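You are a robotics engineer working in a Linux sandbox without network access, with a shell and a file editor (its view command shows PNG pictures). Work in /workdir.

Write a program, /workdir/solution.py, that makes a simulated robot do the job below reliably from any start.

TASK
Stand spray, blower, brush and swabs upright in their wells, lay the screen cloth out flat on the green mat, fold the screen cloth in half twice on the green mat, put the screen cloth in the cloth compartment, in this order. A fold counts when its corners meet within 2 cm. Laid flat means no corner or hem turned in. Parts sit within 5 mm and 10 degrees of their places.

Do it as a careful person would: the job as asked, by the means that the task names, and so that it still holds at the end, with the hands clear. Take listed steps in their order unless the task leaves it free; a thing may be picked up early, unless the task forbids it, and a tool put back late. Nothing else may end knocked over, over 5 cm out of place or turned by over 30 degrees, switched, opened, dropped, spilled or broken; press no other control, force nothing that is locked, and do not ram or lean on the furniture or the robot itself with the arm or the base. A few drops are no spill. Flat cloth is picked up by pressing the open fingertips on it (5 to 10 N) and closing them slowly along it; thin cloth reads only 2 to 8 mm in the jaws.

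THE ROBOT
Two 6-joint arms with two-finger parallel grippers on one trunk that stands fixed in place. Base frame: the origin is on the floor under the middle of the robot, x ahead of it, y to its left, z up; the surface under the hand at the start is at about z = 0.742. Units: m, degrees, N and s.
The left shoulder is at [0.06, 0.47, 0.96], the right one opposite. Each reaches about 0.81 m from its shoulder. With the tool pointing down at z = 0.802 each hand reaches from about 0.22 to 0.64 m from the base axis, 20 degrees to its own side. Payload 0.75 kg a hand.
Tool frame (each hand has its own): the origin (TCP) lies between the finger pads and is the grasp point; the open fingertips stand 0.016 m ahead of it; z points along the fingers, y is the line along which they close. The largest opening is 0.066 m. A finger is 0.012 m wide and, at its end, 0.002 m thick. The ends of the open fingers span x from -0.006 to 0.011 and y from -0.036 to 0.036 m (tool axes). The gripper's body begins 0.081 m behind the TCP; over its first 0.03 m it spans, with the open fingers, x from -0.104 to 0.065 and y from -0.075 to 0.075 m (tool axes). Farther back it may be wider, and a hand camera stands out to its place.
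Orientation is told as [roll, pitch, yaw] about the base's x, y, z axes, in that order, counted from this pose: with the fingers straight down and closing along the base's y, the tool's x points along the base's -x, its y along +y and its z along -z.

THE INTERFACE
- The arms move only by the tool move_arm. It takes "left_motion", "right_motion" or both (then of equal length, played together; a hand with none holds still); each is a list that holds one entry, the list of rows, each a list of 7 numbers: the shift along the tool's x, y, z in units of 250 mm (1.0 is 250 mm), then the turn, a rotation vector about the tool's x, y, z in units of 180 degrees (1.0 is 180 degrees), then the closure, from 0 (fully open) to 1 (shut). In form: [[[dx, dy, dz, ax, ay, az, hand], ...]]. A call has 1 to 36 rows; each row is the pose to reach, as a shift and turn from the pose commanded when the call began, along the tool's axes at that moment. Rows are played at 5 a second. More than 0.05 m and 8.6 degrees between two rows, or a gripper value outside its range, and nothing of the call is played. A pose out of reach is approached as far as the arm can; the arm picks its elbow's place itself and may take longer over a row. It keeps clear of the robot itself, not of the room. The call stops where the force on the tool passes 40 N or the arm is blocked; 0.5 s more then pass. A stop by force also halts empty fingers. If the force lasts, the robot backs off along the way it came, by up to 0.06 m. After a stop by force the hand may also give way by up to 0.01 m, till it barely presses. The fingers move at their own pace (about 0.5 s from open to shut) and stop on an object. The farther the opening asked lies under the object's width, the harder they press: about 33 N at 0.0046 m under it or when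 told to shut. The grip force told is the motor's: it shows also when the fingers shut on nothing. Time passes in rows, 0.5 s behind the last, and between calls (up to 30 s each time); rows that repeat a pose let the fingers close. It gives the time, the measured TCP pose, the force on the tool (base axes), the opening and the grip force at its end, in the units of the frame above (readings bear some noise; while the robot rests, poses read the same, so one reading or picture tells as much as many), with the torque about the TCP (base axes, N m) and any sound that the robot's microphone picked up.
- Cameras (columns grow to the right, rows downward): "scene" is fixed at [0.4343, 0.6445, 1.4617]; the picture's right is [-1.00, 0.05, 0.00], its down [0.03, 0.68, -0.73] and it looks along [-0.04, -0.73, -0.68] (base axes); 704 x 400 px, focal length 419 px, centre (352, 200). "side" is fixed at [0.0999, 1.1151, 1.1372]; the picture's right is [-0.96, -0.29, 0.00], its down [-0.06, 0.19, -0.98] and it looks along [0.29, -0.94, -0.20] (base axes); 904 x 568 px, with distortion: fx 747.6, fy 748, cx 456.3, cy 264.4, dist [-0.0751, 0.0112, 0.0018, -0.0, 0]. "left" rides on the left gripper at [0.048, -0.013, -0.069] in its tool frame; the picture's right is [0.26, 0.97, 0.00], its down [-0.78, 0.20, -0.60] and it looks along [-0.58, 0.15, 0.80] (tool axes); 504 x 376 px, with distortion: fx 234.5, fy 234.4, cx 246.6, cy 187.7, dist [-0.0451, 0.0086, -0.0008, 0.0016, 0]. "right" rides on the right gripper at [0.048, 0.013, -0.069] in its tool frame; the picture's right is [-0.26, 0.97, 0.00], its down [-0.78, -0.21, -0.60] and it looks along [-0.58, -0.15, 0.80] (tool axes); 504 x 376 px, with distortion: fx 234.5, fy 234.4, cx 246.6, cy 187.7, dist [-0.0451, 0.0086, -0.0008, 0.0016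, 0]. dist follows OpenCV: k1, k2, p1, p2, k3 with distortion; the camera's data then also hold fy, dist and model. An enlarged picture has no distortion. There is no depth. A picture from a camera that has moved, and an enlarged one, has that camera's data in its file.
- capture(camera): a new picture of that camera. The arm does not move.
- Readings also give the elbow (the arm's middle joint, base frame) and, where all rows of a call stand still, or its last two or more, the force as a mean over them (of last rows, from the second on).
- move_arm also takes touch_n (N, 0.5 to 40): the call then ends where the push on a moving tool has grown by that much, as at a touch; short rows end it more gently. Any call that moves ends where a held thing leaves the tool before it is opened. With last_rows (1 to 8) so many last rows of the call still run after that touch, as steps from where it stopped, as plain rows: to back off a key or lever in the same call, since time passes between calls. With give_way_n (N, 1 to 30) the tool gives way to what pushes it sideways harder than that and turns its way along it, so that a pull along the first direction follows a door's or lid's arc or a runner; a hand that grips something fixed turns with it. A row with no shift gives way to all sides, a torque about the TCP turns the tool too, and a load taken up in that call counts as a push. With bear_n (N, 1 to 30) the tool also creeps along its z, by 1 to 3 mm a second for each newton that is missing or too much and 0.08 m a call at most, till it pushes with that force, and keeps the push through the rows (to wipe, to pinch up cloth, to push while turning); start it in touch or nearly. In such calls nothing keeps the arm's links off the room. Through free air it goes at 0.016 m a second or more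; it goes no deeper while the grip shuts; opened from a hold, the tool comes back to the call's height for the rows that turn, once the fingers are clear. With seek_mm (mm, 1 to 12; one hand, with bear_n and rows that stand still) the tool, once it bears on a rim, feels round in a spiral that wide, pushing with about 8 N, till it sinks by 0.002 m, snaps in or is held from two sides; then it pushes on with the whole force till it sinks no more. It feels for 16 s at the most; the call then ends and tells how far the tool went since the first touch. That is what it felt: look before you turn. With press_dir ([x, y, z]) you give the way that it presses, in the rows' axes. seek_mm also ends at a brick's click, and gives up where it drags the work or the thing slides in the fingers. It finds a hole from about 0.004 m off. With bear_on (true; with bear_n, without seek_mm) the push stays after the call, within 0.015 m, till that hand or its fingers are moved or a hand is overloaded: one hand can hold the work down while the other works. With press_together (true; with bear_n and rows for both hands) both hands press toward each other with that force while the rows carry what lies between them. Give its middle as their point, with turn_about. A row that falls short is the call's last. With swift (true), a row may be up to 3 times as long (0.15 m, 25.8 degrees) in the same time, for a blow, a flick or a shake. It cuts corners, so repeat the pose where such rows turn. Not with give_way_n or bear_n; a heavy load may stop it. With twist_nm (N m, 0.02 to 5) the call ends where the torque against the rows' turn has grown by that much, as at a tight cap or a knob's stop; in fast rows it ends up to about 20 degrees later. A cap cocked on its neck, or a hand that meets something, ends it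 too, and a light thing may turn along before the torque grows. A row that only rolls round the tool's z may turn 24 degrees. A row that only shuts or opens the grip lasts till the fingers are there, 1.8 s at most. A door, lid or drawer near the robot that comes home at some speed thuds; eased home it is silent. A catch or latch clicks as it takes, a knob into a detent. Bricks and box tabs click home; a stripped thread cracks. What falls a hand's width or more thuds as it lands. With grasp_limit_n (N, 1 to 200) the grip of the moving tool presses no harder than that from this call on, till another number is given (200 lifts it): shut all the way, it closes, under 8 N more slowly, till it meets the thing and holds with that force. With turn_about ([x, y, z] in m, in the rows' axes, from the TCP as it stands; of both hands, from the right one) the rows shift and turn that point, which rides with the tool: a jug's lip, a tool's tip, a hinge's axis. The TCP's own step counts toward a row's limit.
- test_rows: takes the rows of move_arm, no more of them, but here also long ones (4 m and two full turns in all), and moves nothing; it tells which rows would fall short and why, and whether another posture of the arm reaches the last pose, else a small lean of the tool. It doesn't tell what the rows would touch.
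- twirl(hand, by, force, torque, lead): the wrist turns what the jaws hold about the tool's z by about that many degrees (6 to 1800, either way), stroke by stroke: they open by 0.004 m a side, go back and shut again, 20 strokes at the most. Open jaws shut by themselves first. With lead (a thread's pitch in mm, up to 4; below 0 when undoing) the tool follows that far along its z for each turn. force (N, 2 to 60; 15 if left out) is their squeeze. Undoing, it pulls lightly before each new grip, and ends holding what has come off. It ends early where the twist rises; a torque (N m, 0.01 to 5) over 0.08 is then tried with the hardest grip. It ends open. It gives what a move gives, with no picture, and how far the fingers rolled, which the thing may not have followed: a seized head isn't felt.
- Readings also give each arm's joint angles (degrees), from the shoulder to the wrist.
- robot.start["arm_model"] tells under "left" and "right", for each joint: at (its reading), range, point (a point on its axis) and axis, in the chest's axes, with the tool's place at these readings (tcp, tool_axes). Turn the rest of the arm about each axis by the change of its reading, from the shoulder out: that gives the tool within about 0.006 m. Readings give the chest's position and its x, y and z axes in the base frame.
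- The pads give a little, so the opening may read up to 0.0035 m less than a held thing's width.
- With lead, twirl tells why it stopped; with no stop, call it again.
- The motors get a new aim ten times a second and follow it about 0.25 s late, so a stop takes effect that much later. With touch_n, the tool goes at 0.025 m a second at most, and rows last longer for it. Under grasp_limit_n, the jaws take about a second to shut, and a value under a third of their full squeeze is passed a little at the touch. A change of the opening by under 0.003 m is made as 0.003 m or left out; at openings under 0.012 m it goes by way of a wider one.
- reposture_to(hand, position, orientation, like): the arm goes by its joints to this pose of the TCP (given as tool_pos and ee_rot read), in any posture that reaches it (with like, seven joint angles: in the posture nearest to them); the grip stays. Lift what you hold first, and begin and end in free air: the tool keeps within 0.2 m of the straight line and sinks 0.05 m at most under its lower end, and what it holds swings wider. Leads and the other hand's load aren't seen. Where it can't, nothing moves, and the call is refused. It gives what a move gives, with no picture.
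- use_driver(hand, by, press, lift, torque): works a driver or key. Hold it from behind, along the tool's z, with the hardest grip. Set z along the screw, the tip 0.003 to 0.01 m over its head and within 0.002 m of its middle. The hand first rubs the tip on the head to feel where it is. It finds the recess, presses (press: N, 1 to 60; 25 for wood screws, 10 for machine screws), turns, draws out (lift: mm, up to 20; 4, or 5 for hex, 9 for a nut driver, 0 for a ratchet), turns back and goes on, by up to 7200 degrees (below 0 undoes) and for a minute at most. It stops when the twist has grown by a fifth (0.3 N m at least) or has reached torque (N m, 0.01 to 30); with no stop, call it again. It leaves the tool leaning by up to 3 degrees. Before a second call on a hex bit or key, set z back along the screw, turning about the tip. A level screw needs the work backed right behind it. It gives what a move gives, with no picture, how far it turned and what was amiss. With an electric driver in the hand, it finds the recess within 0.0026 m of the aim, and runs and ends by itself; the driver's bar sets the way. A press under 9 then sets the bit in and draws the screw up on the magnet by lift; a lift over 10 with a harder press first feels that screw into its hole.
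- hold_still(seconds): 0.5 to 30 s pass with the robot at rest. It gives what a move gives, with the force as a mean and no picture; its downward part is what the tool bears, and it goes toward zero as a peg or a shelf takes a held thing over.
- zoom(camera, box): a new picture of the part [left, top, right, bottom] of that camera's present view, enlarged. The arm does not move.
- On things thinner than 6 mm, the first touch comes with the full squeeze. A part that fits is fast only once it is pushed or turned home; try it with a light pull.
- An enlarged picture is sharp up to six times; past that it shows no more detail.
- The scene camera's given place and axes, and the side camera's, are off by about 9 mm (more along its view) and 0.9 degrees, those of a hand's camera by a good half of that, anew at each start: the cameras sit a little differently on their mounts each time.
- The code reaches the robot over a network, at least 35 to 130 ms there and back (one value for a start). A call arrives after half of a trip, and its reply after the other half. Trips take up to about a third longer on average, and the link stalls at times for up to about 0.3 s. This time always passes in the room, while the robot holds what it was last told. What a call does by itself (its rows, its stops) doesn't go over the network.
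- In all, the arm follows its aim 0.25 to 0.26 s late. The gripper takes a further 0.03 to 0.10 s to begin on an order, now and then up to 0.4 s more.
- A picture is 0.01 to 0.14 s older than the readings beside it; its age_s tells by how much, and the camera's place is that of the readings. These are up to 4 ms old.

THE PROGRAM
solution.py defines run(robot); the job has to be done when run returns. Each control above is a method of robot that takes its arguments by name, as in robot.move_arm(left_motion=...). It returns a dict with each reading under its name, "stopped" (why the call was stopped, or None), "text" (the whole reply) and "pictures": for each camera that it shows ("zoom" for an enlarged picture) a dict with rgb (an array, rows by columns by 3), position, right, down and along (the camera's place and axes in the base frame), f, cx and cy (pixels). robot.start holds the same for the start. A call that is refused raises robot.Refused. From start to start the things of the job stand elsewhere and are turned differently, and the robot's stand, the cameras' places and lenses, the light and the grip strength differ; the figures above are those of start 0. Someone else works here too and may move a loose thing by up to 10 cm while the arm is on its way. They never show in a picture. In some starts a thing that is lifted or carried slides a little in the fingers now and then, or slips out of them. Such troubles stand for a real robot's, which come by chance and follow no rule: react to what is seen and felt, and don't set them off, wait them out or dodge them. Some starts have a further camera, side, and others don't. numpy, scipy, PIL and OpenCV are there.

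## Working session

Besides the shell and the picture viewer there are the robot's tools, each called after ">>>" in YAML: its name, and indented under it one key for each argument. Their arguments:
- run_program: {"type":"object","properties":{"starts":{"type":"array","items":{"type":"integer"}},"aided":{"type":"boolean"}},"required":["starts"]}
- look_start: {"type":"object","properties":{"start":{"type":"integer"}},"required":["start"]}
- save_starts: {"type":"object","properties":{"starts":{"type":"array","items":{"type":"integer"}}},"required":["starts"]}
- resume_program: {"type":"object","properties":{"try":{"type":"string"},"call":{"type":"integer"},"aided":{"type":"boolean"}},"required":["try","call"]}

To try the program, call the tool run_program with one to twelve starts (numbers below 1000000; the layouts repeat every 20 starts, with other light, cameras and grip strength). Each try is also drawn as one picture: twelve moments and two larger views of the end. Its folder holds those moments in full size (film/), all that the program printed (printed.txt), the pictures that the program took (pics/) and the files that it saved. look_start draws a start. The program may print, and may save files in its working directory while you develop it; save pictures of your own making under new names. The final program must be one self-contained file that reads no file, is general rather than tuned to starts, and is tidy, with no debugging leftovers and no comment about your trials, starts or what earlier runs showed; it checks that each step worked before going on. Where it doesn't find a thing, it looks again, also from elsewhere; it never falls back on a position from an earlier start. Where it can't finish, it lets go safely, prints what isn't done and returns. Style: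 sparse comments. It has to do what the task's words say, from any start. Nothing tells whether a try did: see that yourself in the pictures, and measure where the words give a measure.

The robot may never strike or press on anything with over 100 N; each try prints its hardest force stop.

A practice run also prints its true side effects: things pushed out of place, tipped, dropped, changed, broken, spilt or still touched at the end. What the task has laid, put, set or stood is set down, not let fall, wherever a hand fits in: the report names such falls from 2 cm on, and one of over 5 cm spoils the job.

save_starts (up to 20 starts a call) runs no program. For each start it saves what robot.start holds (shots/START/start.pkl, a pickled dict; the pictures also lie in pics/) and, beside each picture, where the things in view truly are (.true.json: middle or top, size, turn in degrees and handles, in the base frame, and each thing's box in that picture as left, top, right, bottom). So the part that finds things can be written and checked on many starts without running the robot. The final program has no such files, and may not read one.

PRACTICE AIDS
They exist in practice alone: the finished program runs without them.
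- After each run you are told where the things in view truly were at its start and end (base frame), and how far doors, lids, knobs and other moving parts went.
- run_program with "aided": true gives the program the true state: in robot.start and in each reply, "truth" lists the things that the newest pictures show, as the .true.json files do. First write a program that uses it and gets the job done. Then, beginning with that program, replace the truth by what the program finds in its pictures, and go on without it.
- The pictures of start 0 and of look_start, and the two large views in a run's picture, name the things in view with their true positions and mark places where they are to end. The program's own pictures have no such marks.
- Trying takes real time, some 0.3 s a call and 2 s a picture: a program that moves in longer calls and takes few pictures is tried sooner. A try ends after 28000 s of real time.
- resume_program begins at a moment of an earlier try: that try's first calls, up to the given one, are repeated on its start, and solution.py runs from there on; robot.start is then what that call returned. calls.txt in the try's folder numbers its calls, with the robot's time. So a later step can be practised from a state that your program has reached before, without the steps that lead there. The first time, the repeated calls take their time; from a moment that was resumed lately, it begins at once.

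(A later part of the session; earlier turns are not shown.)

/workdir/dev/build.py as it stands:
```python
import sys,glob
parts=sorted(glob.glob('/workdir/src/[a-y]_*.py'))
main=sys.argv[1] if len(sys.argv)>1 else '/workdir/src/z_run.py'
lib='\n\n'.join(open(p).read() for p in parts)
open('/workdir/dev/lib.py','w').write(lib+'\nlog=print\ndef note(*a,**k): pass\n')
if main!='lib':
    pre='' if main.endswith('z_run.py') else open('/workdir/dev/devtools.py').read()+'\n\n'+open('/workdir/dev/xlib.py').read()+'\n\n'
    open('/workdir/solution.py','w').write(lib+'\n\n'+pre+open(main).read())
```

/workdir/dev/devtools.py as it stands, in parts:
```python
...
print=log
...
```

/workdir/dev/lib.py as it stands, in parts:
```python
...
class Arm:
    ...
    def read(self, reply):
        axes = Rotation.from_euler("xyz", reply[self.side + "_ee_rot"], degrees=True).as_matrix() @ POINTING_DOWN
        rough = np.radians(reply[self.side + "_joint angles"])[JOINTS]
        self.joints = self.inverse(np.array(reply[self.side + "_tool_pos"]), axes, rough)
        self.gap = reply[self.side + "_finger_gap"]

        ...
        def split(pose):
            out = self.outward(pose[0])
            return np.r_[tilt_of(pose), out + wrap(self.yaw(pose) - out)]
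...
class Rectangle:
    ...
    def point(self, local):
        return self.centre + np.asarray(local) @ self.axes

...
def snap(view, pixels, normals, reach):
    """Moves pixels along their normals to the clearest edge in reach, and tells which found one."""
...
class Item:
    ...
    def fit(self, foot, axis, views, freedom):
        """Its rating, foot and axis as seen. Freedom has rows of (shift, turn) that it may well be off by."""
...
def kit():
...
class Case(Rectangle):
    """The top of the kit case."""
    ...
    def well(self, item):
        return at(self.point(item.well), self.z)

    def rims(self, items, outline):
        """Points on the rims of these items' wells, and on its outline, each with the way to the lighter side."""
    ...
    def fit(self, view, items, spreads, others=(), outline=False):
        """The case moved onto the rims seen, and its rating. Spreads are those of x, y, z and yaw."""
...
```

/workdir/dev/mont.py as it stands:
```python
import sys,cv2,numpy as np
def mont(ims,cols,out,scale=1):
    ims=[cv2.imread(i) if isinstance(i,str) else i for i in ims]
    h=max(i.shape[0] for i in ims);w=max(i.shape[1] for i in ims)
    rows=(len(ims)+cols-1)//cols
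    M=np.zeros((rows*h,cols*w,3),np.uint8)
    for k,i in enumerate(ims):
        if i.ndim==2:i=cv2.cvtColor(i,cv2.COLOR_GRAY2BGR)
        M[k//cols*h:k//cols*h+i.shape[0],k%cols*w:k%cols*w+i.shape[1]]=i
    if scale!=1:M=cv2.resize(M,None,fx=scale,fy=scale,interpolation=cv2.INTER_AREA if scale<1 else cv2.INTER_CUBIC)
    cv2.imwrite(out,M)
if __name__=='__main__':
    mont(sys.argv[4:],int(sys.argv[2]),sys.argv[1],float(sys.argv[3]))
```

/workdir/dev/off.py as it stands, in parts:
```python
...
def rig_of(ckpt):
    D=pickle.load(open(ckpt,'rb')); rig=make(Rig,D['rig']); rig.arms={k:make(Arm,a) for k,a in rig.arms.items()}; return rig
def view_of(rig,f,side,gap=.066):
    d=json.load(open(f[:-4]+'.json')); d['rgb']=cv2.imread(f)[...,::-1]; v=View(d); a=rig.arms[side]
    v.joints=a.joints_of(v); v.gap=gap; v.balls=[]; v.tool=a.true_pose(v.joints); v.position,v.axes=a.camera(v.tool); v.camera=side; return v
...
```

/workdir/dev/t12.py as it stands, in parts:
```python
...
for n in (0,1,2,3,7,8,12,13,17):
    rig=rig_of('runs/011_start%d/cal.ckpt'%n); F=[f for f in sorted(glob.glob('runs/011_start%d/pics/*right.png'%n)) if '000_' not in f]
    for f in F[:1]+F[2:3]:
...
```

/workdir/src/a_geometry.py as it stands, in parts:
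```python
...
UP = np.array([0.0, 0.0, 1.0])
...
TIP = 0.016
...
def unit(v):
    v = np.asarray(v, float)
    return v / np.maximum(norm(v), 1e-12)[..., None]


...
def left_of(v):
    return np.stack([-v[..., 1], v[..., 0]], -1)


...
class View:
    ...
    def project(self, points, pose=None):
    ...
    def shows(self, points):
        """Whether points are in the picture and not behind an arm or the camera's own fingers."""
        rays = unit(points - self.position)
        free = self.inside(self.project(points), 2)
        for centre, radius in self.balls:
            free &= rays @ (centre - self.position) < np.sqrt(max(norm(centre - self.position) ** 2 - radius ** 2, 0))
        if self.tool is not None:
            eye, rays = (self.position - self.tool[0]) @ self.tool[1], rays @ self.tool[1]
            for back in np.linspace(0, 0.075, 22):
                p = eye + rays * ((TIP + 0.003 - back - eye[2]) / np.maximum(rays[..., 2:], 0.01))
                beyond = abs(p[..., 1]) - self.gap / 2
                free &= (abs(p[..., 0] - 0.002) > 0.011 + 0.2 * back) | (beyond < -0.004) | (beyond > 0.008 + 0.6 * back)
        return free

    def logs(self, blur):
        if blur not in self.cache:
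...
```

>>> run_program:
  starts: [0,1]
  aided: true

```text
start 0: the program ran to its end; ended at 746 s after 415 calls; force stops 0; side effects: none; picture: runs/034_start0/film.png
truly, at the start (base frame, m): spray bottle middle [0.667, 0.201, 0.799], turned -78.0 degrees; air blower middle [0.616, 0.315, 0.802], turned 141.0 degrees; dust brush middle [0.564, 0.133, 0.795], turned -72.0 degrees; swab tube middle [0.46, 0.172, 0.784], turned -87.0 degrees; screen cloth middle [0.347, 0.143, 0.762], its own corners [[0.318, 0.245, 0.741], [0.346, 0.139, 0.741], [0.427, 0.106, 0.752], [0.297, 0.167, 0.741]], 21% lying open; green mat top [0.46, -0.12, 0.742], turned 90.0 degrees; cloth compartment top [0.386, -0.455, 0.744], turned -90.0 degrees; network lead middle [0.376, 0.45, 0.743]; network plug middle [0.512, 0.421, 0.747], turned -90.0 degrees; kit case middle [0.42, -0.455, 0.754], turned -90.0 degrees; network plug middle [0.512, 0.479, 0.747], turned -90.0 degrees; sound plug middle [0.513, 0.546, 0.745], turned -90.0 degrees; sound lead middle [0.376, 0.575, 0.743]
truly, at the end (base frame, m): spray bottle middle [0.506, -0.372, 0.803], turned -117.0 degrees; air blower middle [0.5, -0.428, 0.806], turned 94.0 degrees; dust brush middle [0.496, -0.481, 0.799], turned -110.0 degrees; swab tube middle [0.492, -0.523, 0.788], turned -96.0 degrees; screen cloth middle [0.347, 0.143, 0.762], its own corners [[0.318, 0.245, 0.741], [0.346, 0.139, 0.741], [0.427, 0.106, 0.752], [0.297, 0.167, 0.741]], 21% lying open; green mat top [0.46, -0.12, 0.742], turned 90.0 degrees; cloth compartment top [0.364, -0.434, 0.744], turned -95.0 degrees; sound lead middle [0.376, 0.575, 0.743]; network lead middle [0.376, 0.45, 0.743]; kit case middle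 [0.398, -0.437, 0.754], turned -95.0 degrees; sound plug middle [0.513, 0.546, 0.745], turned -90.0 degrees; network plug middle [0.512, 0.479, 0.747], turned -90.0 degrees; sound plug middle [0.513, 0.604, 0.745], turned -90.0 degrees; network plug middle [0.512, 0.421, 0.747], turned -90.0 degrees; video plug middle [0.51, 0.671, 0.746], turned -90.0 degrees

start 1: the program ran to its end; ended at 1251 s after 692 calls; force stops 14, the hardest at 40 N; side effects: none; picture: runs/034_start1/film.png
truly, at the start (base frame, m): spray bottle middle [0.466, 0.31, 0.799], turned -100.0 degrees; air blower middle [0.622, 0.128, 0.802], turned -150.0 degrees; dust brush middle [0.497, 0.107, 0.795], turned -90.0 degrees; swab tube middle [0.604, 0.2, 0.784], turned 38.0 degrees; screen cloth middle [0.379, 0.17, 0.76], its own corners [[0.34, 0.275, 0.741], [0.375, 0.176, 0.741], [0.485, 0.111, 0.741], [0.295, 0.144, 0.741]], 23% lying open; green mat top [0.46, -0.17, 0.742], turned 90.0 degrees; cloth compartment top [0.386, -0.505, 0.744], turned -90.0 degrees; video plug middle [0.51, 0.621, 0.746], turned -90.0 degrees; sound plug middle [0.513, 0.554, 0.745], turned -90.0 degrees; sound lead middle [0.376, 0.525, 0.743]; sound plug middle [0.513, 0.496, 0.745], turned -90.0 degrees; network plug middle [0.512, 0.429, 0.747], turned -90.0 degrees; network lead middle [0.376, 0.4, 0.743]
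truly, at the end (base frame, m): spray bottle middle [0.523, -0.429, 0.803], turned -137.0 degrees; air blower middle [0.523, -0.485, 0.806], turned 170.0 degrees; dust brush middle [0.521, -0.538, 0.799], turned -62.0 degrees; swab tube middle [0.429, -0.633, 0.77], turned -1.0 degrees; screen cloth middle [0.379, 0.17, 0.76], its own corners [[0.34, 0.275, 0.741], [0.375, 0.176, 0.741], [0.485, 0.111, 0.741], [0.295, 0.144, 0.741]], 23% lying open; green mat top [0.46, -0.17, 0.742], turned 90.0 degrees; cloth compartment top [0.386, -0.504, 0.744], turned -90.0 degrees; kit case middle [0.42, -0.504, 0.754], turned -90.0 degrees; sound lead middle [0.376, 0.525, 0.743]; network lead middle [0.376, 0.4, 0.743]; sound plug middle [0.513, 0.554, 0.745], turned -90.0 degrees; sound plug middle [0.513, 0.496, 0.745], turned -90.0 degrees; video plug middle [0.51, 0.621, 0.746], turned -90.0 degrees; network plug middle [0.512, 0.429, 0.747], turned -90.0 degrees; network plug middle [0.512, 0.371, 0.747], turned -90.0 degrees
```

```bash
cd /workdir; grep -v '^find' runs/034_start0/log.txt | cut -c1-210 | head -90
```

```text
CHECKPOINT cal call 49 time 71.1
case [ 0.42  -0.453] 0.5903758198271334 0.7627638943447927 0.6652092
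plan spray (np.float64(0.003543326391103205), 'left', np.float64(0.054000000000000006)) [0.663 0.206 0.805] 33.0 [array([0.663, 0.206, 0.95 ]), array([ 0.416, -0.057,  0.953]), array([ 0.416, -0.057,  0.82 ])]
n01_hover spray c 56 t 104.1 w 84 foot [662.4 204.7 738.3] axis [0. 0.] r 0.78  true [0.667, 0.201, 0.799] 0 gap [0.066, 0.066]
gripped spray left 0.0332 12.2 (array([ 0.035, -0.   ,  0.055]), array([-0.546,  0.004, -0.838]))
n02_held spray c 61 t 115.9 w 92 foot [414.3 -58.1 752.3] axis [ 0.005 -0.005] r 0.93  true [0.419, -0.061, 0.811] 0 gap [0.0332, 0.066]
n03_stood spray c 67 t 124.6 w 98 foot [414.4 -60.9 746.6] axis [-0.003  0.012] r None  true [0.418, -0.063, 0.805] 1 gap [0.0332, 0.066]
n04_hover spray c 73 t 138.4 w 106 foot [413.7 -63.  745.5] axis [-0.003  0.012] r 0.79  true [0.419, -0.064, 0.801] 0 gap [0.0496, 0.066]
gripped spray right 0.0332 12.1 (array([-0.001, -0.   ,  0.065]), array([-0.009,  0.002, -1.   ]))
n05_held spray c 81 t 149.6 w 113 foot [412.9 -61.  764.5] axis [-0.004 -0.009] r 0.81  true [0.417, -0.064, 0.821] 1 gap [0.0496, 0.0332]
n06_held spray c 84 t 155.2 w 117 foot [ 475.6 -367.   777.6] axis [ 0.002 -0.005] r 0.88  true [0.479, -0.369, 0.835] 1 gap [0.0496, 0.0332]
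n07_well spray c 84 t 155.2 w 117 foot [ 475.6 -367.   777.6] axis [ 0.002 -0.005] r [0.91 0.86]  true [0.479, -0.369, 0.835] 1 gap [0.0496, 0.0332]
n08_held spray c 86 t 157.4 w 119 foot [ 517.2 -377.8  777.1] axis [-0.008  0.008] r 0.79  true [0.521, -0.38, 0.836] 1 gap [0.0496, 0.0332]
n09_over spray c 89 t 161.9 w 122 foot [ 516.8 -376.3  769.5] axis [0.004 0.003] r None off well [-0.8  0.6  2.1] true [0.522, -0.379, 0.829] 1 gap [0.0496, 0.0332]
n10_held spray c 92 t 165.0 w 125 foot [ 517.5 -376.5  745.1] axis [-0.006 -0.012] r 0.77  true [0.521, -0.379, 0.803] 1 gap [0.0496, 0.0332]
n11_in spray c 92 t 165.0 w 125 foot [ 517.5 -376.5  745.1] axis [-0.006 -0.012] r None off well [ -0.    0.4 -22.3] true [0.521, -0.379, 0.803] 1 gap [0.0496, 0.0332]
n12_seated spray c 96 t 170.7 w 129 foot [ 517.6 -375.1  747. ] axis [-0.01  -0.035] r 0.81 off well [0.1 2.1 2.6] true [0.521, -0.379, 0.803] 0 gap [0.0496, 0.0464]
plan blower (0.05, 'left', 0.066) [0.612 0.318 0.785] 26.0 [array([0.612, 0.318, 0.93 ]), array([ 0.416, -0.057,  0.937]), array([ 0.416, -0.057,  0.804])]
n13_hover blower c 101 t 180.2 w 137 foot [613.8 317.2 734.8] axis [0. 0.] r 1.0  true [0.616, 0.315, 0.802] 0 gap [0.0656, 0.0464]
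gripped blower left 0.0449 12.2 (array([ 0.022, -0.   ,  0.045]), array([-0.439,  0.002, -0.899]))
n14_held blower c 109 t 197.1 w 146 foot [410.6 -51.9 753.1] axis [ 0.029 -0.036] r 0.98  true [0.417, -0.057, 0.815] 1 gap [0.0449, 0.0464]
n15_stood blower c 113 t 203.0 w 150 foot [411.3 -53.8 746.3] axis [-0.005  0.011] r None  true [0.415, -0.057, 0.809] 0 gap [0.0449, 0.0464]
n16_hover blower c 119 t 216.3 w 156 foot [411.4 -55.  744.1] axis [-0.005  0.011] r 0.85  true [0.416, -0.057, 0.804] 0 gap [0.0622, 0.066]
gripped blower right 0.0449 12.4 (array([0.  , 0.  , 0.05]), array([-0.008,  0.004, -1.   ]))
n17_held blower c 126 t 226.0 w 162 foot [409.8 -54.  761.5] axis [ 0.001 -0.003] r 0.93  true [0.415, -0.057, 0.823] 0 gap [0.0622, 0.0449]
n18_held blower c 129 t 232.4 w 166 foot [ 474.1 -422.6  783.1] axis [ 0.003 -0.003] r 0.95  true [0.478, -0.425, 0.846] 0 gap [0.0622, 0.0449]
n19_well blower c 129 t 232.4 w 166 foot [ 474.1 -422.6  783.1] axis [ 0.003 -0.003] r [0.9  0.85]  true [0.478, -0.425, 0.846] 0 gap [0.0622, 0.0449]
n20_held blower c 131 t 234.4 w 168 foot [ 517.1 -434.3  778.1] axis [0.008 0.006] r 0.94  true [0.521, -0.436, 0.841] 0 gap [0.0622, 0.0449]
n21_over blower c 136 t 241.6 w 172 foot [ 517.5 -433.3  768.6] axis [ 0.002 -0.001] r None off well [-0.1  0.6  1.2] true [0.522, -0.436, 0.832] 0 gap [0.0622, 0.0449]
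n22_held blower c 139 t 244.8 w 175 foot [ 516.7 -433.7  743.6] axis [-0.004 -0.004] r 0.9  true [0.52, -0.436, 0.806] 0 gap [0.0622, 0.0449]
n23_in blower c 139 t 244.8 w 175 foot [ 516.7 -433.7  743.6] axis [-0.004 -0.004] r None off well [ -1.    0.3 -23.8] true [0.52, -0.436, 0.806] 0 gap [0.0622, 0.0449]
n24_seated blower c 143 t 250.5 w 178 foot [ 517.3 -432.7  747.4] axis [-0.013 -0.027] r 0.87 off well [-0.3  1.3  3. ] true [0.521, -0.436, 0.806] 0 gap [0.0622, 0.0585]
plan brush (np.float64(0.018425897308626885), 'left', np.float64(0.042800000000000005)) [0.56  0.137 0.796] 14.999999999999998 [array([0.56 , 0.137, 0.811]), array([ 0.416, -0.057,  0.813]), array([ 0.416, -0.0
n25_hover brush c 148 t 258.9 w 184 foot [563.7 135.  734.7] axis [0. 0.] r 0.78  true [0.564, 0.133, 0.795] 0 gap [0.066, 0.0585]
gripped brush left 0.0206 12.2 (array([0.014, 0.   , 0.054]), array([-0.258, -0.001, -0.966]))
n26_held brush c 155 t 270.9 w 190 foot [413.2 -53.7 758.2] axis [ 0.038 -0.062] r 0.72  true [0.417, -0.056, 0.815] 0 gap [0.0206, 0.0585]
n27_stood brush c 161 t 279.7 w 195 foot [414.9 -58.2 746.4] axis [-0.008  0.018] r None  true [0.416, -0.056, 0.803] 1 gap [0.0206, 0.0585]
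n28_hover brush c 167 t 293.3 w 202 foot [413.2 -54.  742. ] axis [-0.008  0.018] r 0.79  true [0.418, -0.056, 0.798] 0 gap [0.0393, 0.066]
gripped brush right 0.0206 11.9 (array([ 0.002, -0.001,  0.056]), array([-0.019,  0.005, -1.   ]))
n29_held brush c 175 t 304.5 w 207 foot [411.3 -53.8 758.5] axis [-0.003  0.008] r 0.62  true [0.415, -0.057, 0.815] 1 gap [0.0393, 0.0206]
n30_held brush c 178 t 310.8 w 212 foot [ 472.4 -473.4  784.4] axis [-0.002 -0.011] r 0.6  true [0.475, -0.477, 0.841] 1 gap [0.0393, 0.0206]
n31_well brush c 178 t 310.8 w 212 foot [ 472.4 -473.4  784.4] axis [-0.002 -0.011] r [0.89 0.82]  true [0.475, -0.477, 0.841] 1 gap [0.0393, 0.0206]
n32_held brush c 180 t 313.0 w 214 foot [ 517.8 -485.4  763. ] axis [0.    0.008] r 0.69  true [0.521, -0.488, 0.835] 0 gap [0.0393, 0.0206]
n33_over brush c 185 t 320.0 w 217 foot [ 518.3 -484.8  767.6] axis [0.001 0.002] r None off well [0.  0.7 1.4] true [0.524, -0.488, 0.843] 1 gap [0.0393, 0.0206]
n34_held brush c 188 t 323.2 w 220 foot [ 517.6 -485.6  761.5] axis [ 0.006 -0.007] r 0.65  true [0.522, -0.488, 0.811] 1 gap [0.0393, 0.0206]
n35_in brush c 188 t 323.2 w 220 foot [ 517.6 -485.6  761.5] axis [ 0.006 -0.007] r None off well [-0.6 -0.1 -4.6] true [0.522, -0.488, 0.811] 1 gap [0.0393, 0.0206]
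   [189] move_arm note: the right tool went since the first touch: [0.0014, 0.0007, -0.0046]
n36_held brush c 190 t 341.4 w 234 foot [ 519.9 -480.2  746.9] axis [ 0.007 -0.081] r 0.54  true [0.524, -0.487, 0.8] 2 gap [0.0393, 0.0206]
n37_in brush c 190 t 341.4 w 234 foot [ 519.9 -480.2  746.9] axis [ 0.007 -0.081] r None off well [  1.6   5.3 -19.3] true [0.524, -0.487, 0.8] 2 gap [0.0393, 0.0206]
n38_seated brush c 194 t 346.3 w 237 foot [ 519.1 -483.   743. ] axis [-0.002 -0.022] r 0.87 off well [ 0.6  3.3 -0.1] true [0.522, -0.488, 0.799] 0 gap [0.0393, 0.0352]
plan swabs (np.float64(0.016140728281242606), 'left', np.float64(0.048)) [0.455 0.176 0.799] 14.999999999999998 [array([0.455, 0.176, 0.839]), array([ 0.416, -0.057,  0.84 ]), array([ 0.416, -0.057,  0.812])]
n39_hover swabs c 199 t 354.9 w 243 foot [456.  174.2 739.2] axis [0. 0.] r 0.73  true [0.46, 0.172, 0.784] 0 gap [0.066, 0.0352]
gripped swabs left 0.0248 13.3 (array([0.015, 0.001, 0.056]), array([-0.257, -0.006, -0.966]))
n40_held swabs c 203 t 363.2 w 248 foot [414.1 -55.2 750. ] axis [ 0.005 -0.003] r 0.82  true [0.419, -0.059, 0.792] 0 gap [0.0248, 0.0352]
n41_stood swabs c 206 t 367.8 w 251 foot [415.3 -57.5 743.9] axis [-0.006  0.012] r None  true [0.419, -0.06, 0.786] 1 gap [0.0248, 0.0352]
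n42_hover swabs c 212 t 381.5 w 259 foot [414.4 -57.3 743.3] axis [-0.006  0.012] r 0.8  true [0.419, -0.059, 0.786] 0 gap [0.0435, 0.066]
gripped swabs right 0.025 11.4 (array([0.001, 0.   , 0.06 ]), array([-0.012,  0.003, -1.   ]))
n43_held swabs c 220 t 393.0 w 265 foot [412.4 -57.1 761.7] axis [0.003 0.002] r 0.7  true [0.418, -0.06, 0.804] 0 gap [0.0435, 0.025]
n44_held swabs c 223 t 399.8 w 270 foot [ 474.6 -516.5  783.8] axis [ 0.003 -0.008] r 0.7  true [0.478, -0.518, 0.825] 0 gap [0.0435, 0.025]
n45_well swabs c 223 t 399.8 w 270 foot [ 474.6 -516.5  783.8] axis [ 0.003 -0.008] r [0.84 0.84]  true [0.478, -0.518, 0.825] 0 gap [0.0435, 0.025]
n46_held swabs c 225 t 402.1 w 272 foot [ 520.1 -528.5  776.5] axis [0.009 0.001] r 0.79  true [0.524, -0.53, 0.818] 1 gap [0.0435, 0.025]
n47_over swabs c 230 t 409.5 w 278 foot [ 522.  -529.   770.3] axis [-0.004  0.002] r None off well [2.1 0.3 5.9] true [0.527, -0.531, 0.812] 2 gap [0.0435, 0.025]
n48_held swabs c 233 t 412.6 w 281 foot [ 524.3 -529.3  770.8] axis [-0.036 -0.009] r 0.78  true [0.526, -0.531, 0.811] 3 gap [0.0435, 0.0252]
n49_in swabs c 233 t 412.6 w 281 foot [ 524.3 -529.3  770.8] axis [-0.036 -0.009] r None off well [4.4 0.1 6.4] true [0.526, -0.531, 0.811] 3 gap [0.0435, 0.0252]
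   [234] move_arm stopped: stopped in row 8 (right hand): it sank and bears again, or is held from two sides; the commanded pose is now the measured one
   [234] move_arm note: the right tool went since the first touch: [-0.0057, -0.0008, -0.0276]
n50_held swabs c 235 t 427.4 w 294 foot [ 518.9 -528.7  748.7] axis [-0.044 -0.038] r 0.48  true [0.52, -0.532, 0.788] 2 gap [0.0435, 0.025]
n51_held swabs c 235 t 427.4 w 294 foot [ 521.2 -514.1  767.3] axis [-0.041 -0.052] r 0.43  true [0.52, -0.532, 0.788] 2 gap [0.0435, 0.025]
LOST swabs ['    self.see_in_hand(item, "right")', '    ~~~~~~~~~~~~~~~~^^^^^^^^^^^^^^^', '  File "solution.py", line 1367, in see_in_hand', '    raise Lost']
n52_hover swabs c 261 t 465.0 w 325 foot [ 518.6 -528.5  744.3] axis [0. 0.] r 0.67  true [0.522, -0.531, 0.788] 0 gap [0.0656, 0.0656]
gripped swabs right 0.025 12.1 (array([0.   , 0.   , 0.057]), array([-0.003,  0.002, -1.   ]))
n53_held swabs c 265 t 470.9 w 329 foot [ 518.6 -529.8  765.4] axis [-0.01   0.005] r 0.75  true [0.521, -0.532, 0.809] 1 gap [0.0656, 0.025]
n54_held swabs c 268 t 475.1 w 333 foot [ 476.5 -516.5  781.2] axis [ 0.001 -0.008] r 0.67  true [0.48, -0.518, 0.823] 0 gap [0.0656, 0.025]
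n55_well swabs c 268 t 475.1 w 333 foot [ 476.5 -516.5  781.2] axis [ 0.001 -0.008] r [0.84 0.84]  true [0.48, -0.518, 0.823] 0 gap [0.0656, 0.025]
n56_held swabs c 270 t 477.3 w 335 foot [ 520.8 -529.8  775. ] axis [0.008 0.001] r 0.79  true [0.525, -0.532, 0.817] 0 gap [0.0656, 0.025]
n57_over swabs c 275 t 484.4 w 341 foot [ 522.  -529.8  769.7] axis [-0.005  0.003] r None off well [ 1.8 -0.4  6.1] true [0.526, -0.531, 0.812] 1 gap [0.0656, 0.0252]
n58_held swabs c 278 t 487.5 w 345 foot [ 523.6 -529.9  770.9] axis [-0.02  -0.009] r 0.77  true [0.527, -0.531, 0.812] 1 gap [0.0656, 0.025]
n59_in swabs c 278 t 487.5 w 345 foot [ 523.6 -529.9  770.9] axis [-0.02  -0.009] r None off well [ 3.4 -0.5  7.2] true [0.527, -0.531, 0.812] 1 gap [0.0656, 0.025]
   [279] move_arm stopped: stopped in row 8 (right hand): it sank and bears again, or is held from two sides; the commanded pose is now the measured one
   [279] move_arm note: the right tool went since the first touch: [-0.0057, 0.0, -0.0279]
n60_held swabs c 280 t 503.1 w 359 foot [ 518.5 -529.   747.2] axis [-0.029 -0.02 ] r 0.44  true [0.521, -0.531, 0.788] 1 gap [0.0656, 0.025]
n61_held swabs c 280 t 503.1 w 360 foot [ 518.  -529.4  745.8] axis [-0.014 -0.003] r 0.41  true [0.521, -0.531, 0.788] 1 gap [0.0656, 0.025]
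LOST swabs ['    self.see_in_hand(item, "right")', '    ~~~~~~~~~~~~~~~~^^^^^^^^^^^^^^^', '  File "solution.py", line 1367, in see_in_hand', '    raise Lost']
n62_hover swabs c 306 t 543.5 w 395 foot [ 517.9 -528.4  744.2] axis [0. 0.] r 0.67  true [0.521, -0.531, 0.788] 0 gap [0.0656, 0.0656]
gripped swabs right 0.025 12.2 (array([0.   , 0.   , 0.059]), array([-0.001,  0.   , -1.   ]))
n63_held swabs c 311 t 550.9 w 399 foot [ 518.1 -529.   762.6] axis [-0.011  0.014] r 0.71  true [0.52, -0.531, 0.807] 1 gap [0.0656, 0.025]
n64_held swabs c 314 t 555.0 w 403 foot [ 474.8 -516.1  781.6] axis [ 0.001 -0.019] r 0.66  true [0.478, -0.519, 0.824] 1 gap [0.0656, 0.025]
n65_well swabs c 314 t 555.0 w 403 foot [ 474.8 -516.1  781.6] axis [ 0.001 -0.019] r [0.84 0.84]  true [0.478, -0.519, 0.824] 1 gap [0.0656, 0.025]
n66_held swabs c 316 t 557.1 w 405 foot [ 518.8 -530.3  775.6] axis [0.009 0.011] r 0.77  true [0.523, -0.532, 0.819] 0 gap [0.0656, 0.025]
n67_over swabs c 320 t 563.0 w 411 foot [ 519.1 -529.6  765.4] axis [0.003 0.002] r None off well [-1.1 -0.2  1.7] true [0.524, -0.531, 0.81] 1 gap [0.0656, 0.025]
```

```bash
cd /workdir; R=runs/034_start0; python3 dev/mont.py tmp/m1.png 3 0.5 $R/n07_well*.png $R/n19_well*.png $R/n31_well*.png $R/n32_held*.png $R/n45_well*.png $R/n50_held*.png $R/n26_held*.png $R/n25_hover*.png $R/n38_seated*.png; grep -v '^find' runs/034_start1/log.txt | grep -E 'LOST|stopped|seated|_in |_over|plan' | cut -c1-170 | head -50
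```

```text
plan spray (np.float64(0.01590306204501299), 'left', np.float64(0.054000000000000006)) [0.473 0.308 0.806] 20.0 [array([0.473, 0.308, 0.906]), array([ 0.384, -0.072,  0.9
n09_over spray c 91 t 164.2 w 112 foot [ 521.3 -433.   769.7] axis [-0.001  0.001] r None off well [-0.4  0.3  1.9] true [0.522, -0.431, 0.828] 0 gap [0.0497, 0.0331]
n11_in spray c 94 t 167.4 w 115 foot [ 522.7 -433.6  745.4] axis [-0.    -0.007] r None off well [  1.1  -0.2 -22.4] true [0.523, -0.43, 0.803] 1 gap [0.0497, 0.0331]
n12_seated spray c 98 t 172.6 w 118 foot [ 522.9 -433.7  748.6] axis [-0.009 -0.011] r 0.75 off well [ 1.2 -0.1  3.8] true [0.523, -0.43, 0.803] 0 gap [0.0497, 0.0457]
plan blower (np.float64(-0.001191986765957595), 'left', 0.066) [0.628 0.125 0.787] 25.999999999999996 [array([0.628, 0.125, 0.857]), array([ 0.424, -0.073,  0.862]), arra
n21_over blower c 139 t 248.8 w 164 foot [ 519.5 -489.7  769.6] axis [0.006 0.001] r None off well [-1.5  0.6  1.5] true [0.524, -0.487, 0.834] 1 gap [0.0616, 0.0446]
n23_in blower c 142 t 252.0 w 167 foot [ 522.4 -487.5  744.3] axis [-0.004 -0.035] r None off well [  1.4   2.8 -23.8] true [0.523, -0.487, 0.807] 1 gap [0.0616, 0.0446]
n24_seated blower c 146 t 257.5 w 171 foot [ 522.2 -489.3  748.5] axis [-0.001 -0.016] r 0.92 off well [1.1 1.1 3.5] true [0.523, -0.485, 0.806] 0 gap [0.0616, 0.058]
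plan brush (np.float64(0.015610521371608146), 'left', np.float64(0.042800000000000005)) [0.503 0.104 0.796] 26.0 [array([0.503, 0.104, 0.811]), array([ 0.424, -0.073,  0.
n33_over brush c 182 t 323.4 w 210 foot [ 519.3 -541.8  770.7] axis [ 0.003 -0.002] r None off well [-1.9  0.8  3.5] true [0.525, -0.542, 0.827] 2 gap [0.0392, 0.0205]
n35_in brush c 185 t 326.7 w 213 foot [ 523.1 -543.7  765.4] axis [-0.014  0.029] r None off well [ 1.9 -1.1 -1.9] true [0.526, -0.542, 0.823] 1 gap [0.0392, 0.0205]
   [186] move_arm stopped: stopped in row 8 (right hand): it sank and bears again, or is held from two sides; the commanded pose is now the measured one
LOST brush ['    self.see_in_hand(item, "right")', '    ~~~~~~~~~~~~~~~~^^^^^^^^^^^^^^^', '  File "solution.py", line 1367, in see_in_hand', '    raise Lost']
n43_over brush c 210 t 378.0 w 247 foot [ 522.5 -542.9  770.4] axis [0.    0.002] r None off well [ 1.4 -0.2  3.5] true [0.526, -0.545, 0.832] 4 gap [0.0392, 0.0205]
n45_in brush c 213 t 381.2 w 250 foot [ 519.8 -537.2  745.9] axis [-0.004 -0.021] r None off well [ -1.3   5.4 -21. ] true [0.522, -0.543, 0.804] 4 gap [0.0392, 0.0205]
n46_seated brush c 217 t 387.8 w 254 foot [ 521.1 -537.8  743.2] axis [-0.014 -0.035] r 0.78 off well [ 0.   5.1 -0.7] true [0.521, -0.539, 0.799] 0 gap [0.0392, 0.0346]
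plan swabs (np.float64(0.044198346800530544), 'left', np.float64(0.048)) [0.611 0.196 0.798] 26.0 [array([0.611, 0.196, 0.813]), array([ 0.424, -0.073,  0.815]), array([ 
n55_over swabs c 256 t 458.5 w 296 foot [ 524.5 -587.3  771.9] axis [-0.009  0.005] r None off well [ 2.2 -1.7  8.4] true [0.527, -0.581, 0.812] 1 gap [0.0436, 0.0248]
n57_in swabs c 259 t 461.8 w 300 foot [ 527.1 -585.7  771.8] axis [-0.021 -0.008] r None off well [ 4.8 -0.1  8.3] true [0.528, -0.581, 0.812] 1 gap [0.0436, 0.0248]
   [260] move_arm stopped: stopped in row 8 (right hand): it sank and bears again, or is held from two sides; the commanded pose is now the measured one
n59_in swabs c 261 t 477.1 w 311 foot [ 519.2 -582.6  751.7] axis [0.014 0.065] r None off well [ -3.1   3.  -11.8] true [0.523, -0.575, 0.795] 14 gap [0.0436, 0.0248]
n63_over swabs c 272 t 491.6 w 322 foot [ 522.8 -586.6  770.1] axis [-0.006  0.001] r None off well [ 0.8 -1.   5.8] true [0.526, -0.581, 0.812] 1 gap [0.0436, 0.0248]
n65_in swabs c 275 t 494.9 w 326 foot [ 525.4 -585.9  770.6] axis [-0.019  0.006] r None off well [ 3.5 -0.4  6.4] true [0.526, -0.581, 0.812] 1 gap [0.0436, 0.0248]
   [276] move_arm stopped: stopped in row 8 (right hand): it sank and bears again, or is held from two sides; the commanded pose is now the measured one
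LOST swabs ['    self.see_in_hand(item, "right")', '    ~~~~~~~~~~~~~~~~^^^^^^^^^^^^^^^', '  File "solution.py", line 1367, in see_in_hand', '    raise Lost']
n73_over swabs c 317 t 577.1 w 397 foot [ 524.2 -588.5  772.2] axis [-0.01   0.003] r None off well [ 1.8 -3.2  8.3] true [0.528, -0.581, 0.812] 2 gap [0.0659, 0.0248]
n75_in swabs c 320 t 580.4 w 400 foot [ 525.6 -586.7  772.7] axis [-0.015 -0.008] r None off well [ 3.3 -1.4  8.9] true [0.527, -0.582, 0.812] 0 gap [0.0659, 0.0248]
   [321] move_arm stopped: stopped in row 8 (right hand): it sank and bears again, or is held from two sides; the commanded pose is now the measured one
LOST swabs ['    self.see_in_hand(item, "right")', '    ~~~~~~~~~~~~~~~~^^^^^^^^^^^^^^^', '  File "solution.py", line 1367, in see_in_hand', '    raise Lost']
n83_over swabs c 365 t 663.2 w 470 foot [ 522.9 -587.4  770.7] axis [-0.008  0.002] r None off well [ 1.1 -2.1  7.2] true [0.526, -0.582, 0.812] 1 gap [0.0659, 0.0248]
n85_in swabs c 368 t 666.5 w 473 foot [ 527.  -587.1  771.3] axis [-0.029 -0.004] r None off well [ 5.2 -1.8  7.8] true [0.528, -0.582, 0.812] 2 gap [0.0659, 0.0248]
n87_in swabs c 370 t 683.6 w 487 foot [ 528.1 -590.1  770.4] axis [-0.043 -0.022] r None off well [ 6.4 -4.7  6.9] true [0.528, -0.586, 0.812] 3 gap [0.0659, 0.0248]
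n91_over swabs c 381 t 697.6 w 498 foot [ 522.9 -585.7  771.6] axis [-0.008  0.004] r None off well [ 1.3 -0.1  7.3] true [0.525, -0.581, 0.811] 3 gap [0.0659, 0.0256]
n93_in swabs c 384 t 700.9 w 501 foot [ 525.2 -585.9  770.7] axis [-0.016  0.   ] r None off well [ 3.5 -0.3  6.4] true [0.527, -0.581, 0.812] 0 gap [0.0659, 0.0248]
   [385] move_arm stopped: stopped in row 8 (right hand): it sank and bears again, or is held from two sides; the commanded pose is now the measured one
LOST swabs ['    self.see_in_hand(item, "right")', '    ~~~~~~~~~~~~~~~~^^^^^^^^^^^^^^^', '  File "solution.py", line 1367, in see_in_hand', '    raise Lost']
n101_over swabs c 427 t 781.4 w 564 foot [ 521.2 -586.3  770.1] axis [-0.004  0.002] r None off well [-0.1 -0.9  6.4] true [0.525, -0.581, 0.812] 1 gap [0.0659, 0.0248]
n103_in swabs c 430 t 784.7 w 567 foot [ 525.6 -586.   771. ] axis [-0.025 -0.002] r None off well [ 4.3 -0.6  7.2] true [0.527, -0.581, 0.812] 1 gap [0.0659, 0.0248]
   [431] move_arm stopped: stopped in row 8 (right hand): it sank and bears again, or is held from two sides; the commanded pose is now the measured one
n105_in swabs c 432 t 800.5 w 580 foot [ 519.  -583.3  752.1] axis [-0.012  0.029] r None off well [ -2.3   2.1 -11.6] true [0.522, -0.576, 0.794] 12 gap [0.0659, 0.0248]
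n109_over swabs c 443 t 815.5 w 592 foot [ 524.9 -587.5  774.2] axis [-0.014  0.002] r None off well [ 3.3 -1.8  9.8] true [0.526, -0.58, 0.813] 1 gap [0.0659, 0.0248]
n111_in swabs c 446 t 818.8 w 595 foot [ 525.7 -584.8  772.5] axis [-0.021 -0.016] r None off well [4.1 0.8 8.1] true [0.527, -0.579, 0.812] 1 gap [0.0659, 0.0248]
   [447] move_arm stopped: stopped in row 8 (right hand): it sank and bears again, or is held from two sides; the commanded pose is now the measured one
n113_in swabs c 448 t 834.3 w 608 foot [ 519.6 -583.9  760.3] axis [-0.016  0.002] r None off well [-2.   1.7 -4.1] true [0.521, -0.576, 0.793] 12 gap [0.0659, 0.0248]
n117_over swabs c 459 t 848.3 w 619 foot [ 523.8 -588.   775. ] axis [-0.016  0.004] r None off well [ 2.5 -2.7  9.5] true [0.528, -0.58, 0.812] 1 gap [0.0659, 0.0248]
n119_in swabs c 462 t 851.6 w 622 foot [ 527.8 -586.8  773.6] axis [-0.023 -0.025] r None off well [ 6.5 -1.5  8.1] true [0.53, -0.58, 0.812] 0 gap [0.0659, 0.0248]
n121_in swabs c 464 t 868.7 w 637 foot [ 520.6 -592.4  772.4] axis [-0.024 -0.019] r None off well [-0.7 -7.1  6.8] true [0.524, -0.585, 0.811] 2 gap [0.0659, 0.0248]
n125_over swabs c 475 t 883.0 w 648 foot [ 521.5 -584.9  774.2] axis [-0.006  0.003] r None off well [0.6 0.3 8.1] true [0.526, -0.578, 0.812] 1 gap [0.0659, 0.0248]
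n127_in swabs c 478 t 886.2 w 652 foot [ 526.7 -585.1  773.5] axis [-0.022 -0.04 ] r None off well [5.8 0.1 7.3] true [0.529, -0.579, 0.812] 1 gap [0.0659, 0.0248]
n129_in swabs c 480 t 903.4 w 667 foot [ 525.4 -589.2  772.8] axis [-0.033 -0.038] r None off well [ 4.5 -4.   6.7] true [0.527, -0.583, 0.812] 1 gap [0.0659, 0.0248]
```

View /workdir/tmp/m1.png

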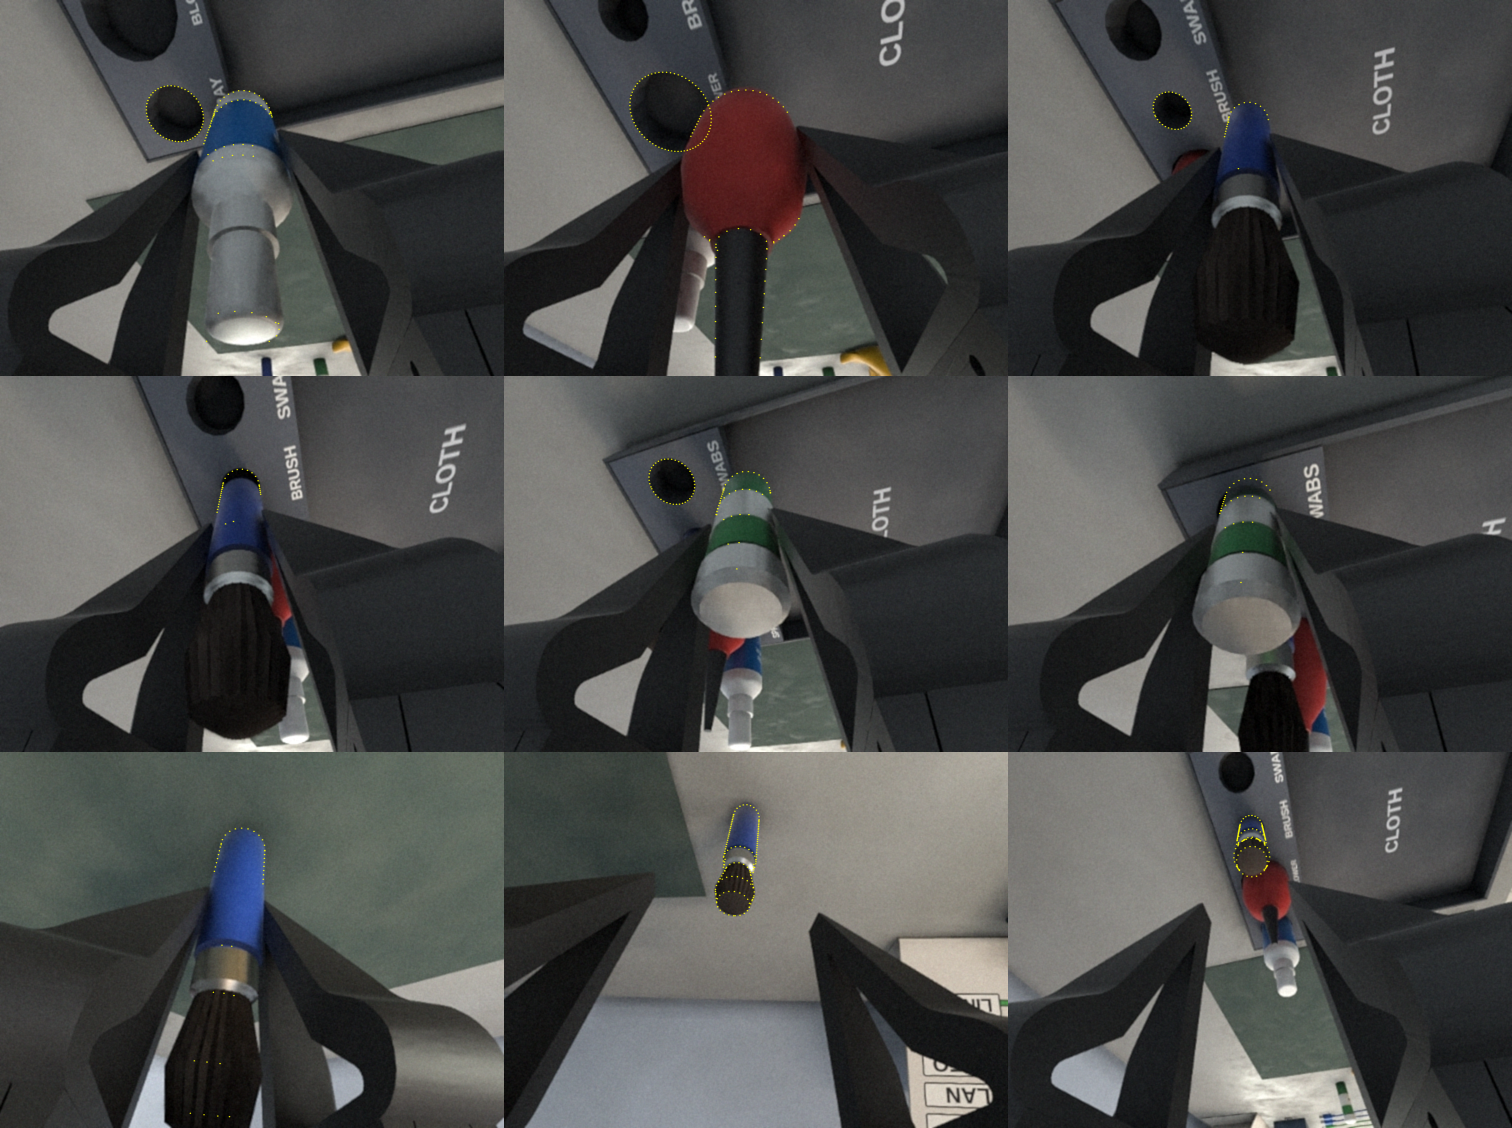

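```bash
cd /workdir; python3 - <<'E'
s=open('src/a_geometry.py').read()
a=s.index("        if self.tool is not None:"); b=s.index("        return free")
s=s[:a]+'''        if self.tool is not None:
            eye, rays = (self.position - self.tool[0]) @ self.tool[1], rays @ self.tool[1]
            depth = (points - self.tool[0]) @ self.tool[1][:, 2]
            for back in np.linspace(0, 0.075, 22):
                p = eye + rays * ((TIP + 0.003 - back - eye[2]) / np.maximum(rays[..., 2:], 0.01))
                beyond = abs(p[..., 1]) - self.gap / 2
                free &= ((depth < p[..., 2]) | (abs(p[..., 0] - 0.001) > 0.009 + 0.2 * back)
                         | (beyond < -0.0015) | (beyond > 0.008 + 0.6 * back))
'''+s[b:]
open('src/a_geometry.py','w').write(s)
E
python3 dev/build.py lib; ls runs/034_start0/pics | grep right.png | tr '\n' ' ' | cut -c1-700
cat > dev/t14.py <<'E'
from off import *
K=kit()
for n,calls in ((0,[(51,0),(81,0),(84,0),(86,1),(96,1),(126,1),(129,1),(131,2),(143,2),(178,2),(180,3),(194,3),(223,3)]),(1,None)):
    R='runs/034_start%d/'%n; rig=rig_of(R+'cal.ckpt')
    if calls is None:
        import re; calls=[]; k=0
        for l in open(R+'log.txt'):
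            m=re.match(r'n\d+_(well|seated) (\w+) c (\d+)',l)
            if m and len(calls)<7: calls.append((int(m[3]),[i.name for i in K].index(m[2])+(m[1]=='seated')))
    case=Case((.4165,-.451),0) if n==0 else Case((.4205,-.507),0); M=[]
    for c,k in calls:
        f=glob.glob(R+'pics/%03d_right.png'%c)
        if not f: continue
        v=view_of(rig,f[0],'right',.03)
        for it in K[k:]:
            cs,r=case.fit(v,[it],(.002,.002,.00001,.01))
            if r<.6: continue
            loc,ways=cs.rims([it],False); P=np.c_[cs.point(loc[:,:2]),np.full(len(loc),cs.z)]
            px=v.project(P); nr=unit(v.project(P+.001*ways)-px); nr=left_of(unit(v.project(P+.001*np.cross(UP,ways))-px)); q,ok=snap(v,px,nr,2.5); ok&=v.shows(P)
            M.append((v,K.index(it),ways[ok],q[ok],nr[ok],c))
    def res(x,full=False):
        o=[((v.project(np.r_[x[3*i:3*i+2],x[12]]+w*x[3*i+2])-q)*nr).sum(1) for v,i,w,q,nr,c in M]
        return o if full else np.concatenate(o)
    x=np.r_[np.concatenate([np.r_[case.well(i)[:2],i.well_radius] for i in K]),.768]
    x=least_squares(res,x,loss='cauchy',f_scale=.3,x_scale=.001).x
    print('\n',n,(x[:12].reshape(4,3)*1000).round(2),x[12],[(m[5],m[1],round(float(np.median(abs(r))),2)) for m,r in zip(M,res(x,True))])
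E
python3 dev/t14.py
```

```text
000_right.png 008_right.png 011_right.png 013_right.png 015_right.png 018_right.png 020_right.png 023_right.png 025_right.png 028_right.png 030_right.png 062_right.png 090_right.png 100_right.png 103_right.png 105_right.png 112_right.png 117_right.png 143_right.png 151_right.png 155_right.png 157_right.png 166_right.png 170_right.png 196_right.png 205_right.png 208_right.png 210_right.png 219_right.png 222_right.png 226_right.png 245_right.png 254_right.png 257_right.png 259_right.png 268_right.png 270_right.png 276_right.png 285_right.png 288_right.png 294_right.png 297_right.png 301_right.png 304_right.png 306_right.png 315_right.png 317_right.png 323_right.png 332_right.png 335_right.png Traceback (most recent call last):
  File "/workdir/dev/t14.py", line 25, in <module>
    x=least_squares(res,x,loss='cauchy',f_scale=.3,x_scale=.001).x
      ~~~~~~~~~~~~~^^^^^^^^^^^^^^^^^^^^^^^^^^^^^^^^^^^^^^^^^^^^^
    return func(*args, **kwargs)
    vector_fun = VectorFunction(
        fun_wrapped,
    ...<6 lines>...
        workers=workers
    )
    self._update_fun()
    ~~~~~~~~~~~~~~~~^^
    self.f = self.fun_wrapped(xp_copy(self.x))
             ~~~~~~~~~~~~~~~~^^^^^^^^^^^^^^^^^
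    return np.atleast_1d(self.fun(x))
                         ~~~~~~~~^^^
    return self.f(x, *self.args, **self.kwargs)
           ~~~~~~^^^^^^^^^^^^^^^^^^^^^^^^^^^^^^
  File "/workdir/dev/t14.py", line 23, in res
    return o if full else np.concatenate(o)
                          ~~~~~~~~~~~~~~^^^
ValueError: need at least one array to concatenate
```

```bash
cd /workdir; sed -n 45,56p runs/034_start0/calls.txt; python3 - <<'E'
s=open('dev/t14.py').read()
a=s.index('for n,calls'); b=s.index("        for it in K[k:]")
s=s[:a]+'''for n,last in ((0,290),(1,330)):
    R='runs/034_start%d/'%n; rig=rig_of(R+'cal.ckpt')
    case=Case((.4165,-.451),0) if n==0 else Case((.4205,-.507),0); M=[]
    for f in sorted(glob.glob(R+'pics/*_right.png')):
        c=int(f.split('/')[-1][:3]); k=0
        v=view_of(rig,f,'right',.03)
        if c<65 or c>last or v.position[1]>-.3: continue
'''+s[b:].replace('r<.6','r<.75')
open('dev/t14.py','w').write(s)
E
python3 dev/t14.py
```

```text
45 67.2 s move_arm
46 67.2 s capture
47 71.1 s move_arm
48 79.7 s capture
49 79.9 s zoom
50 82.0 s move_arm
51 82.0 s capture
52 85.4 s move_arm
53 85.4 s capture
54 85.5 s capture
55 104.1 s move_arm
56 104.1 s capture

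 0 [[ 517.49 -377.03   17.87]
 [ 517.6  -434.     23.81]
 [ 517.73 -486.07   11.34]
 [ 517.98 -530.12   13.89]] 0.7677770639982487 [(103, 0, 0.11), (103, 1, 0.19), (105, 1, 0.37), (112, 1, 0.34), (117, 1, 0.4), (170, 2, 0.15), (208, 2, 0.1), (208, 3, 0.22), (210, 3, 0.19), (219, 3, 0.37), (226, 3, 0.04), (257, 3, 0.44)]

 1 [[ 521.33 -433.57   17.79]
 [ 520.94 -490.46   23.74]
 [ 520.65 -542.59   11.36]
 [ 520.24 -586.81   13.85]] 0.7688181033945852 [(105, 0, 0.12), (105, 1, 0.14), (107, 1, 0.37), (116, 1, 0.31), (121, 1, 0.49), (160, 2, 0.33), (175, 2, 0.45), (207, 2, 0.34), (207, 3, 0.37), (209, 3, 0.48), (217, 3, 0.22), (220, 3, 0.4), (228, 3, 0.53), (236, 2, 0.13), (236, 3, 0.25), (239, 3, 0.2), (247, 3, 0.47), (251, 3, 0.28), (286, 3, 0.12), (303, 3, 0.16)]
```

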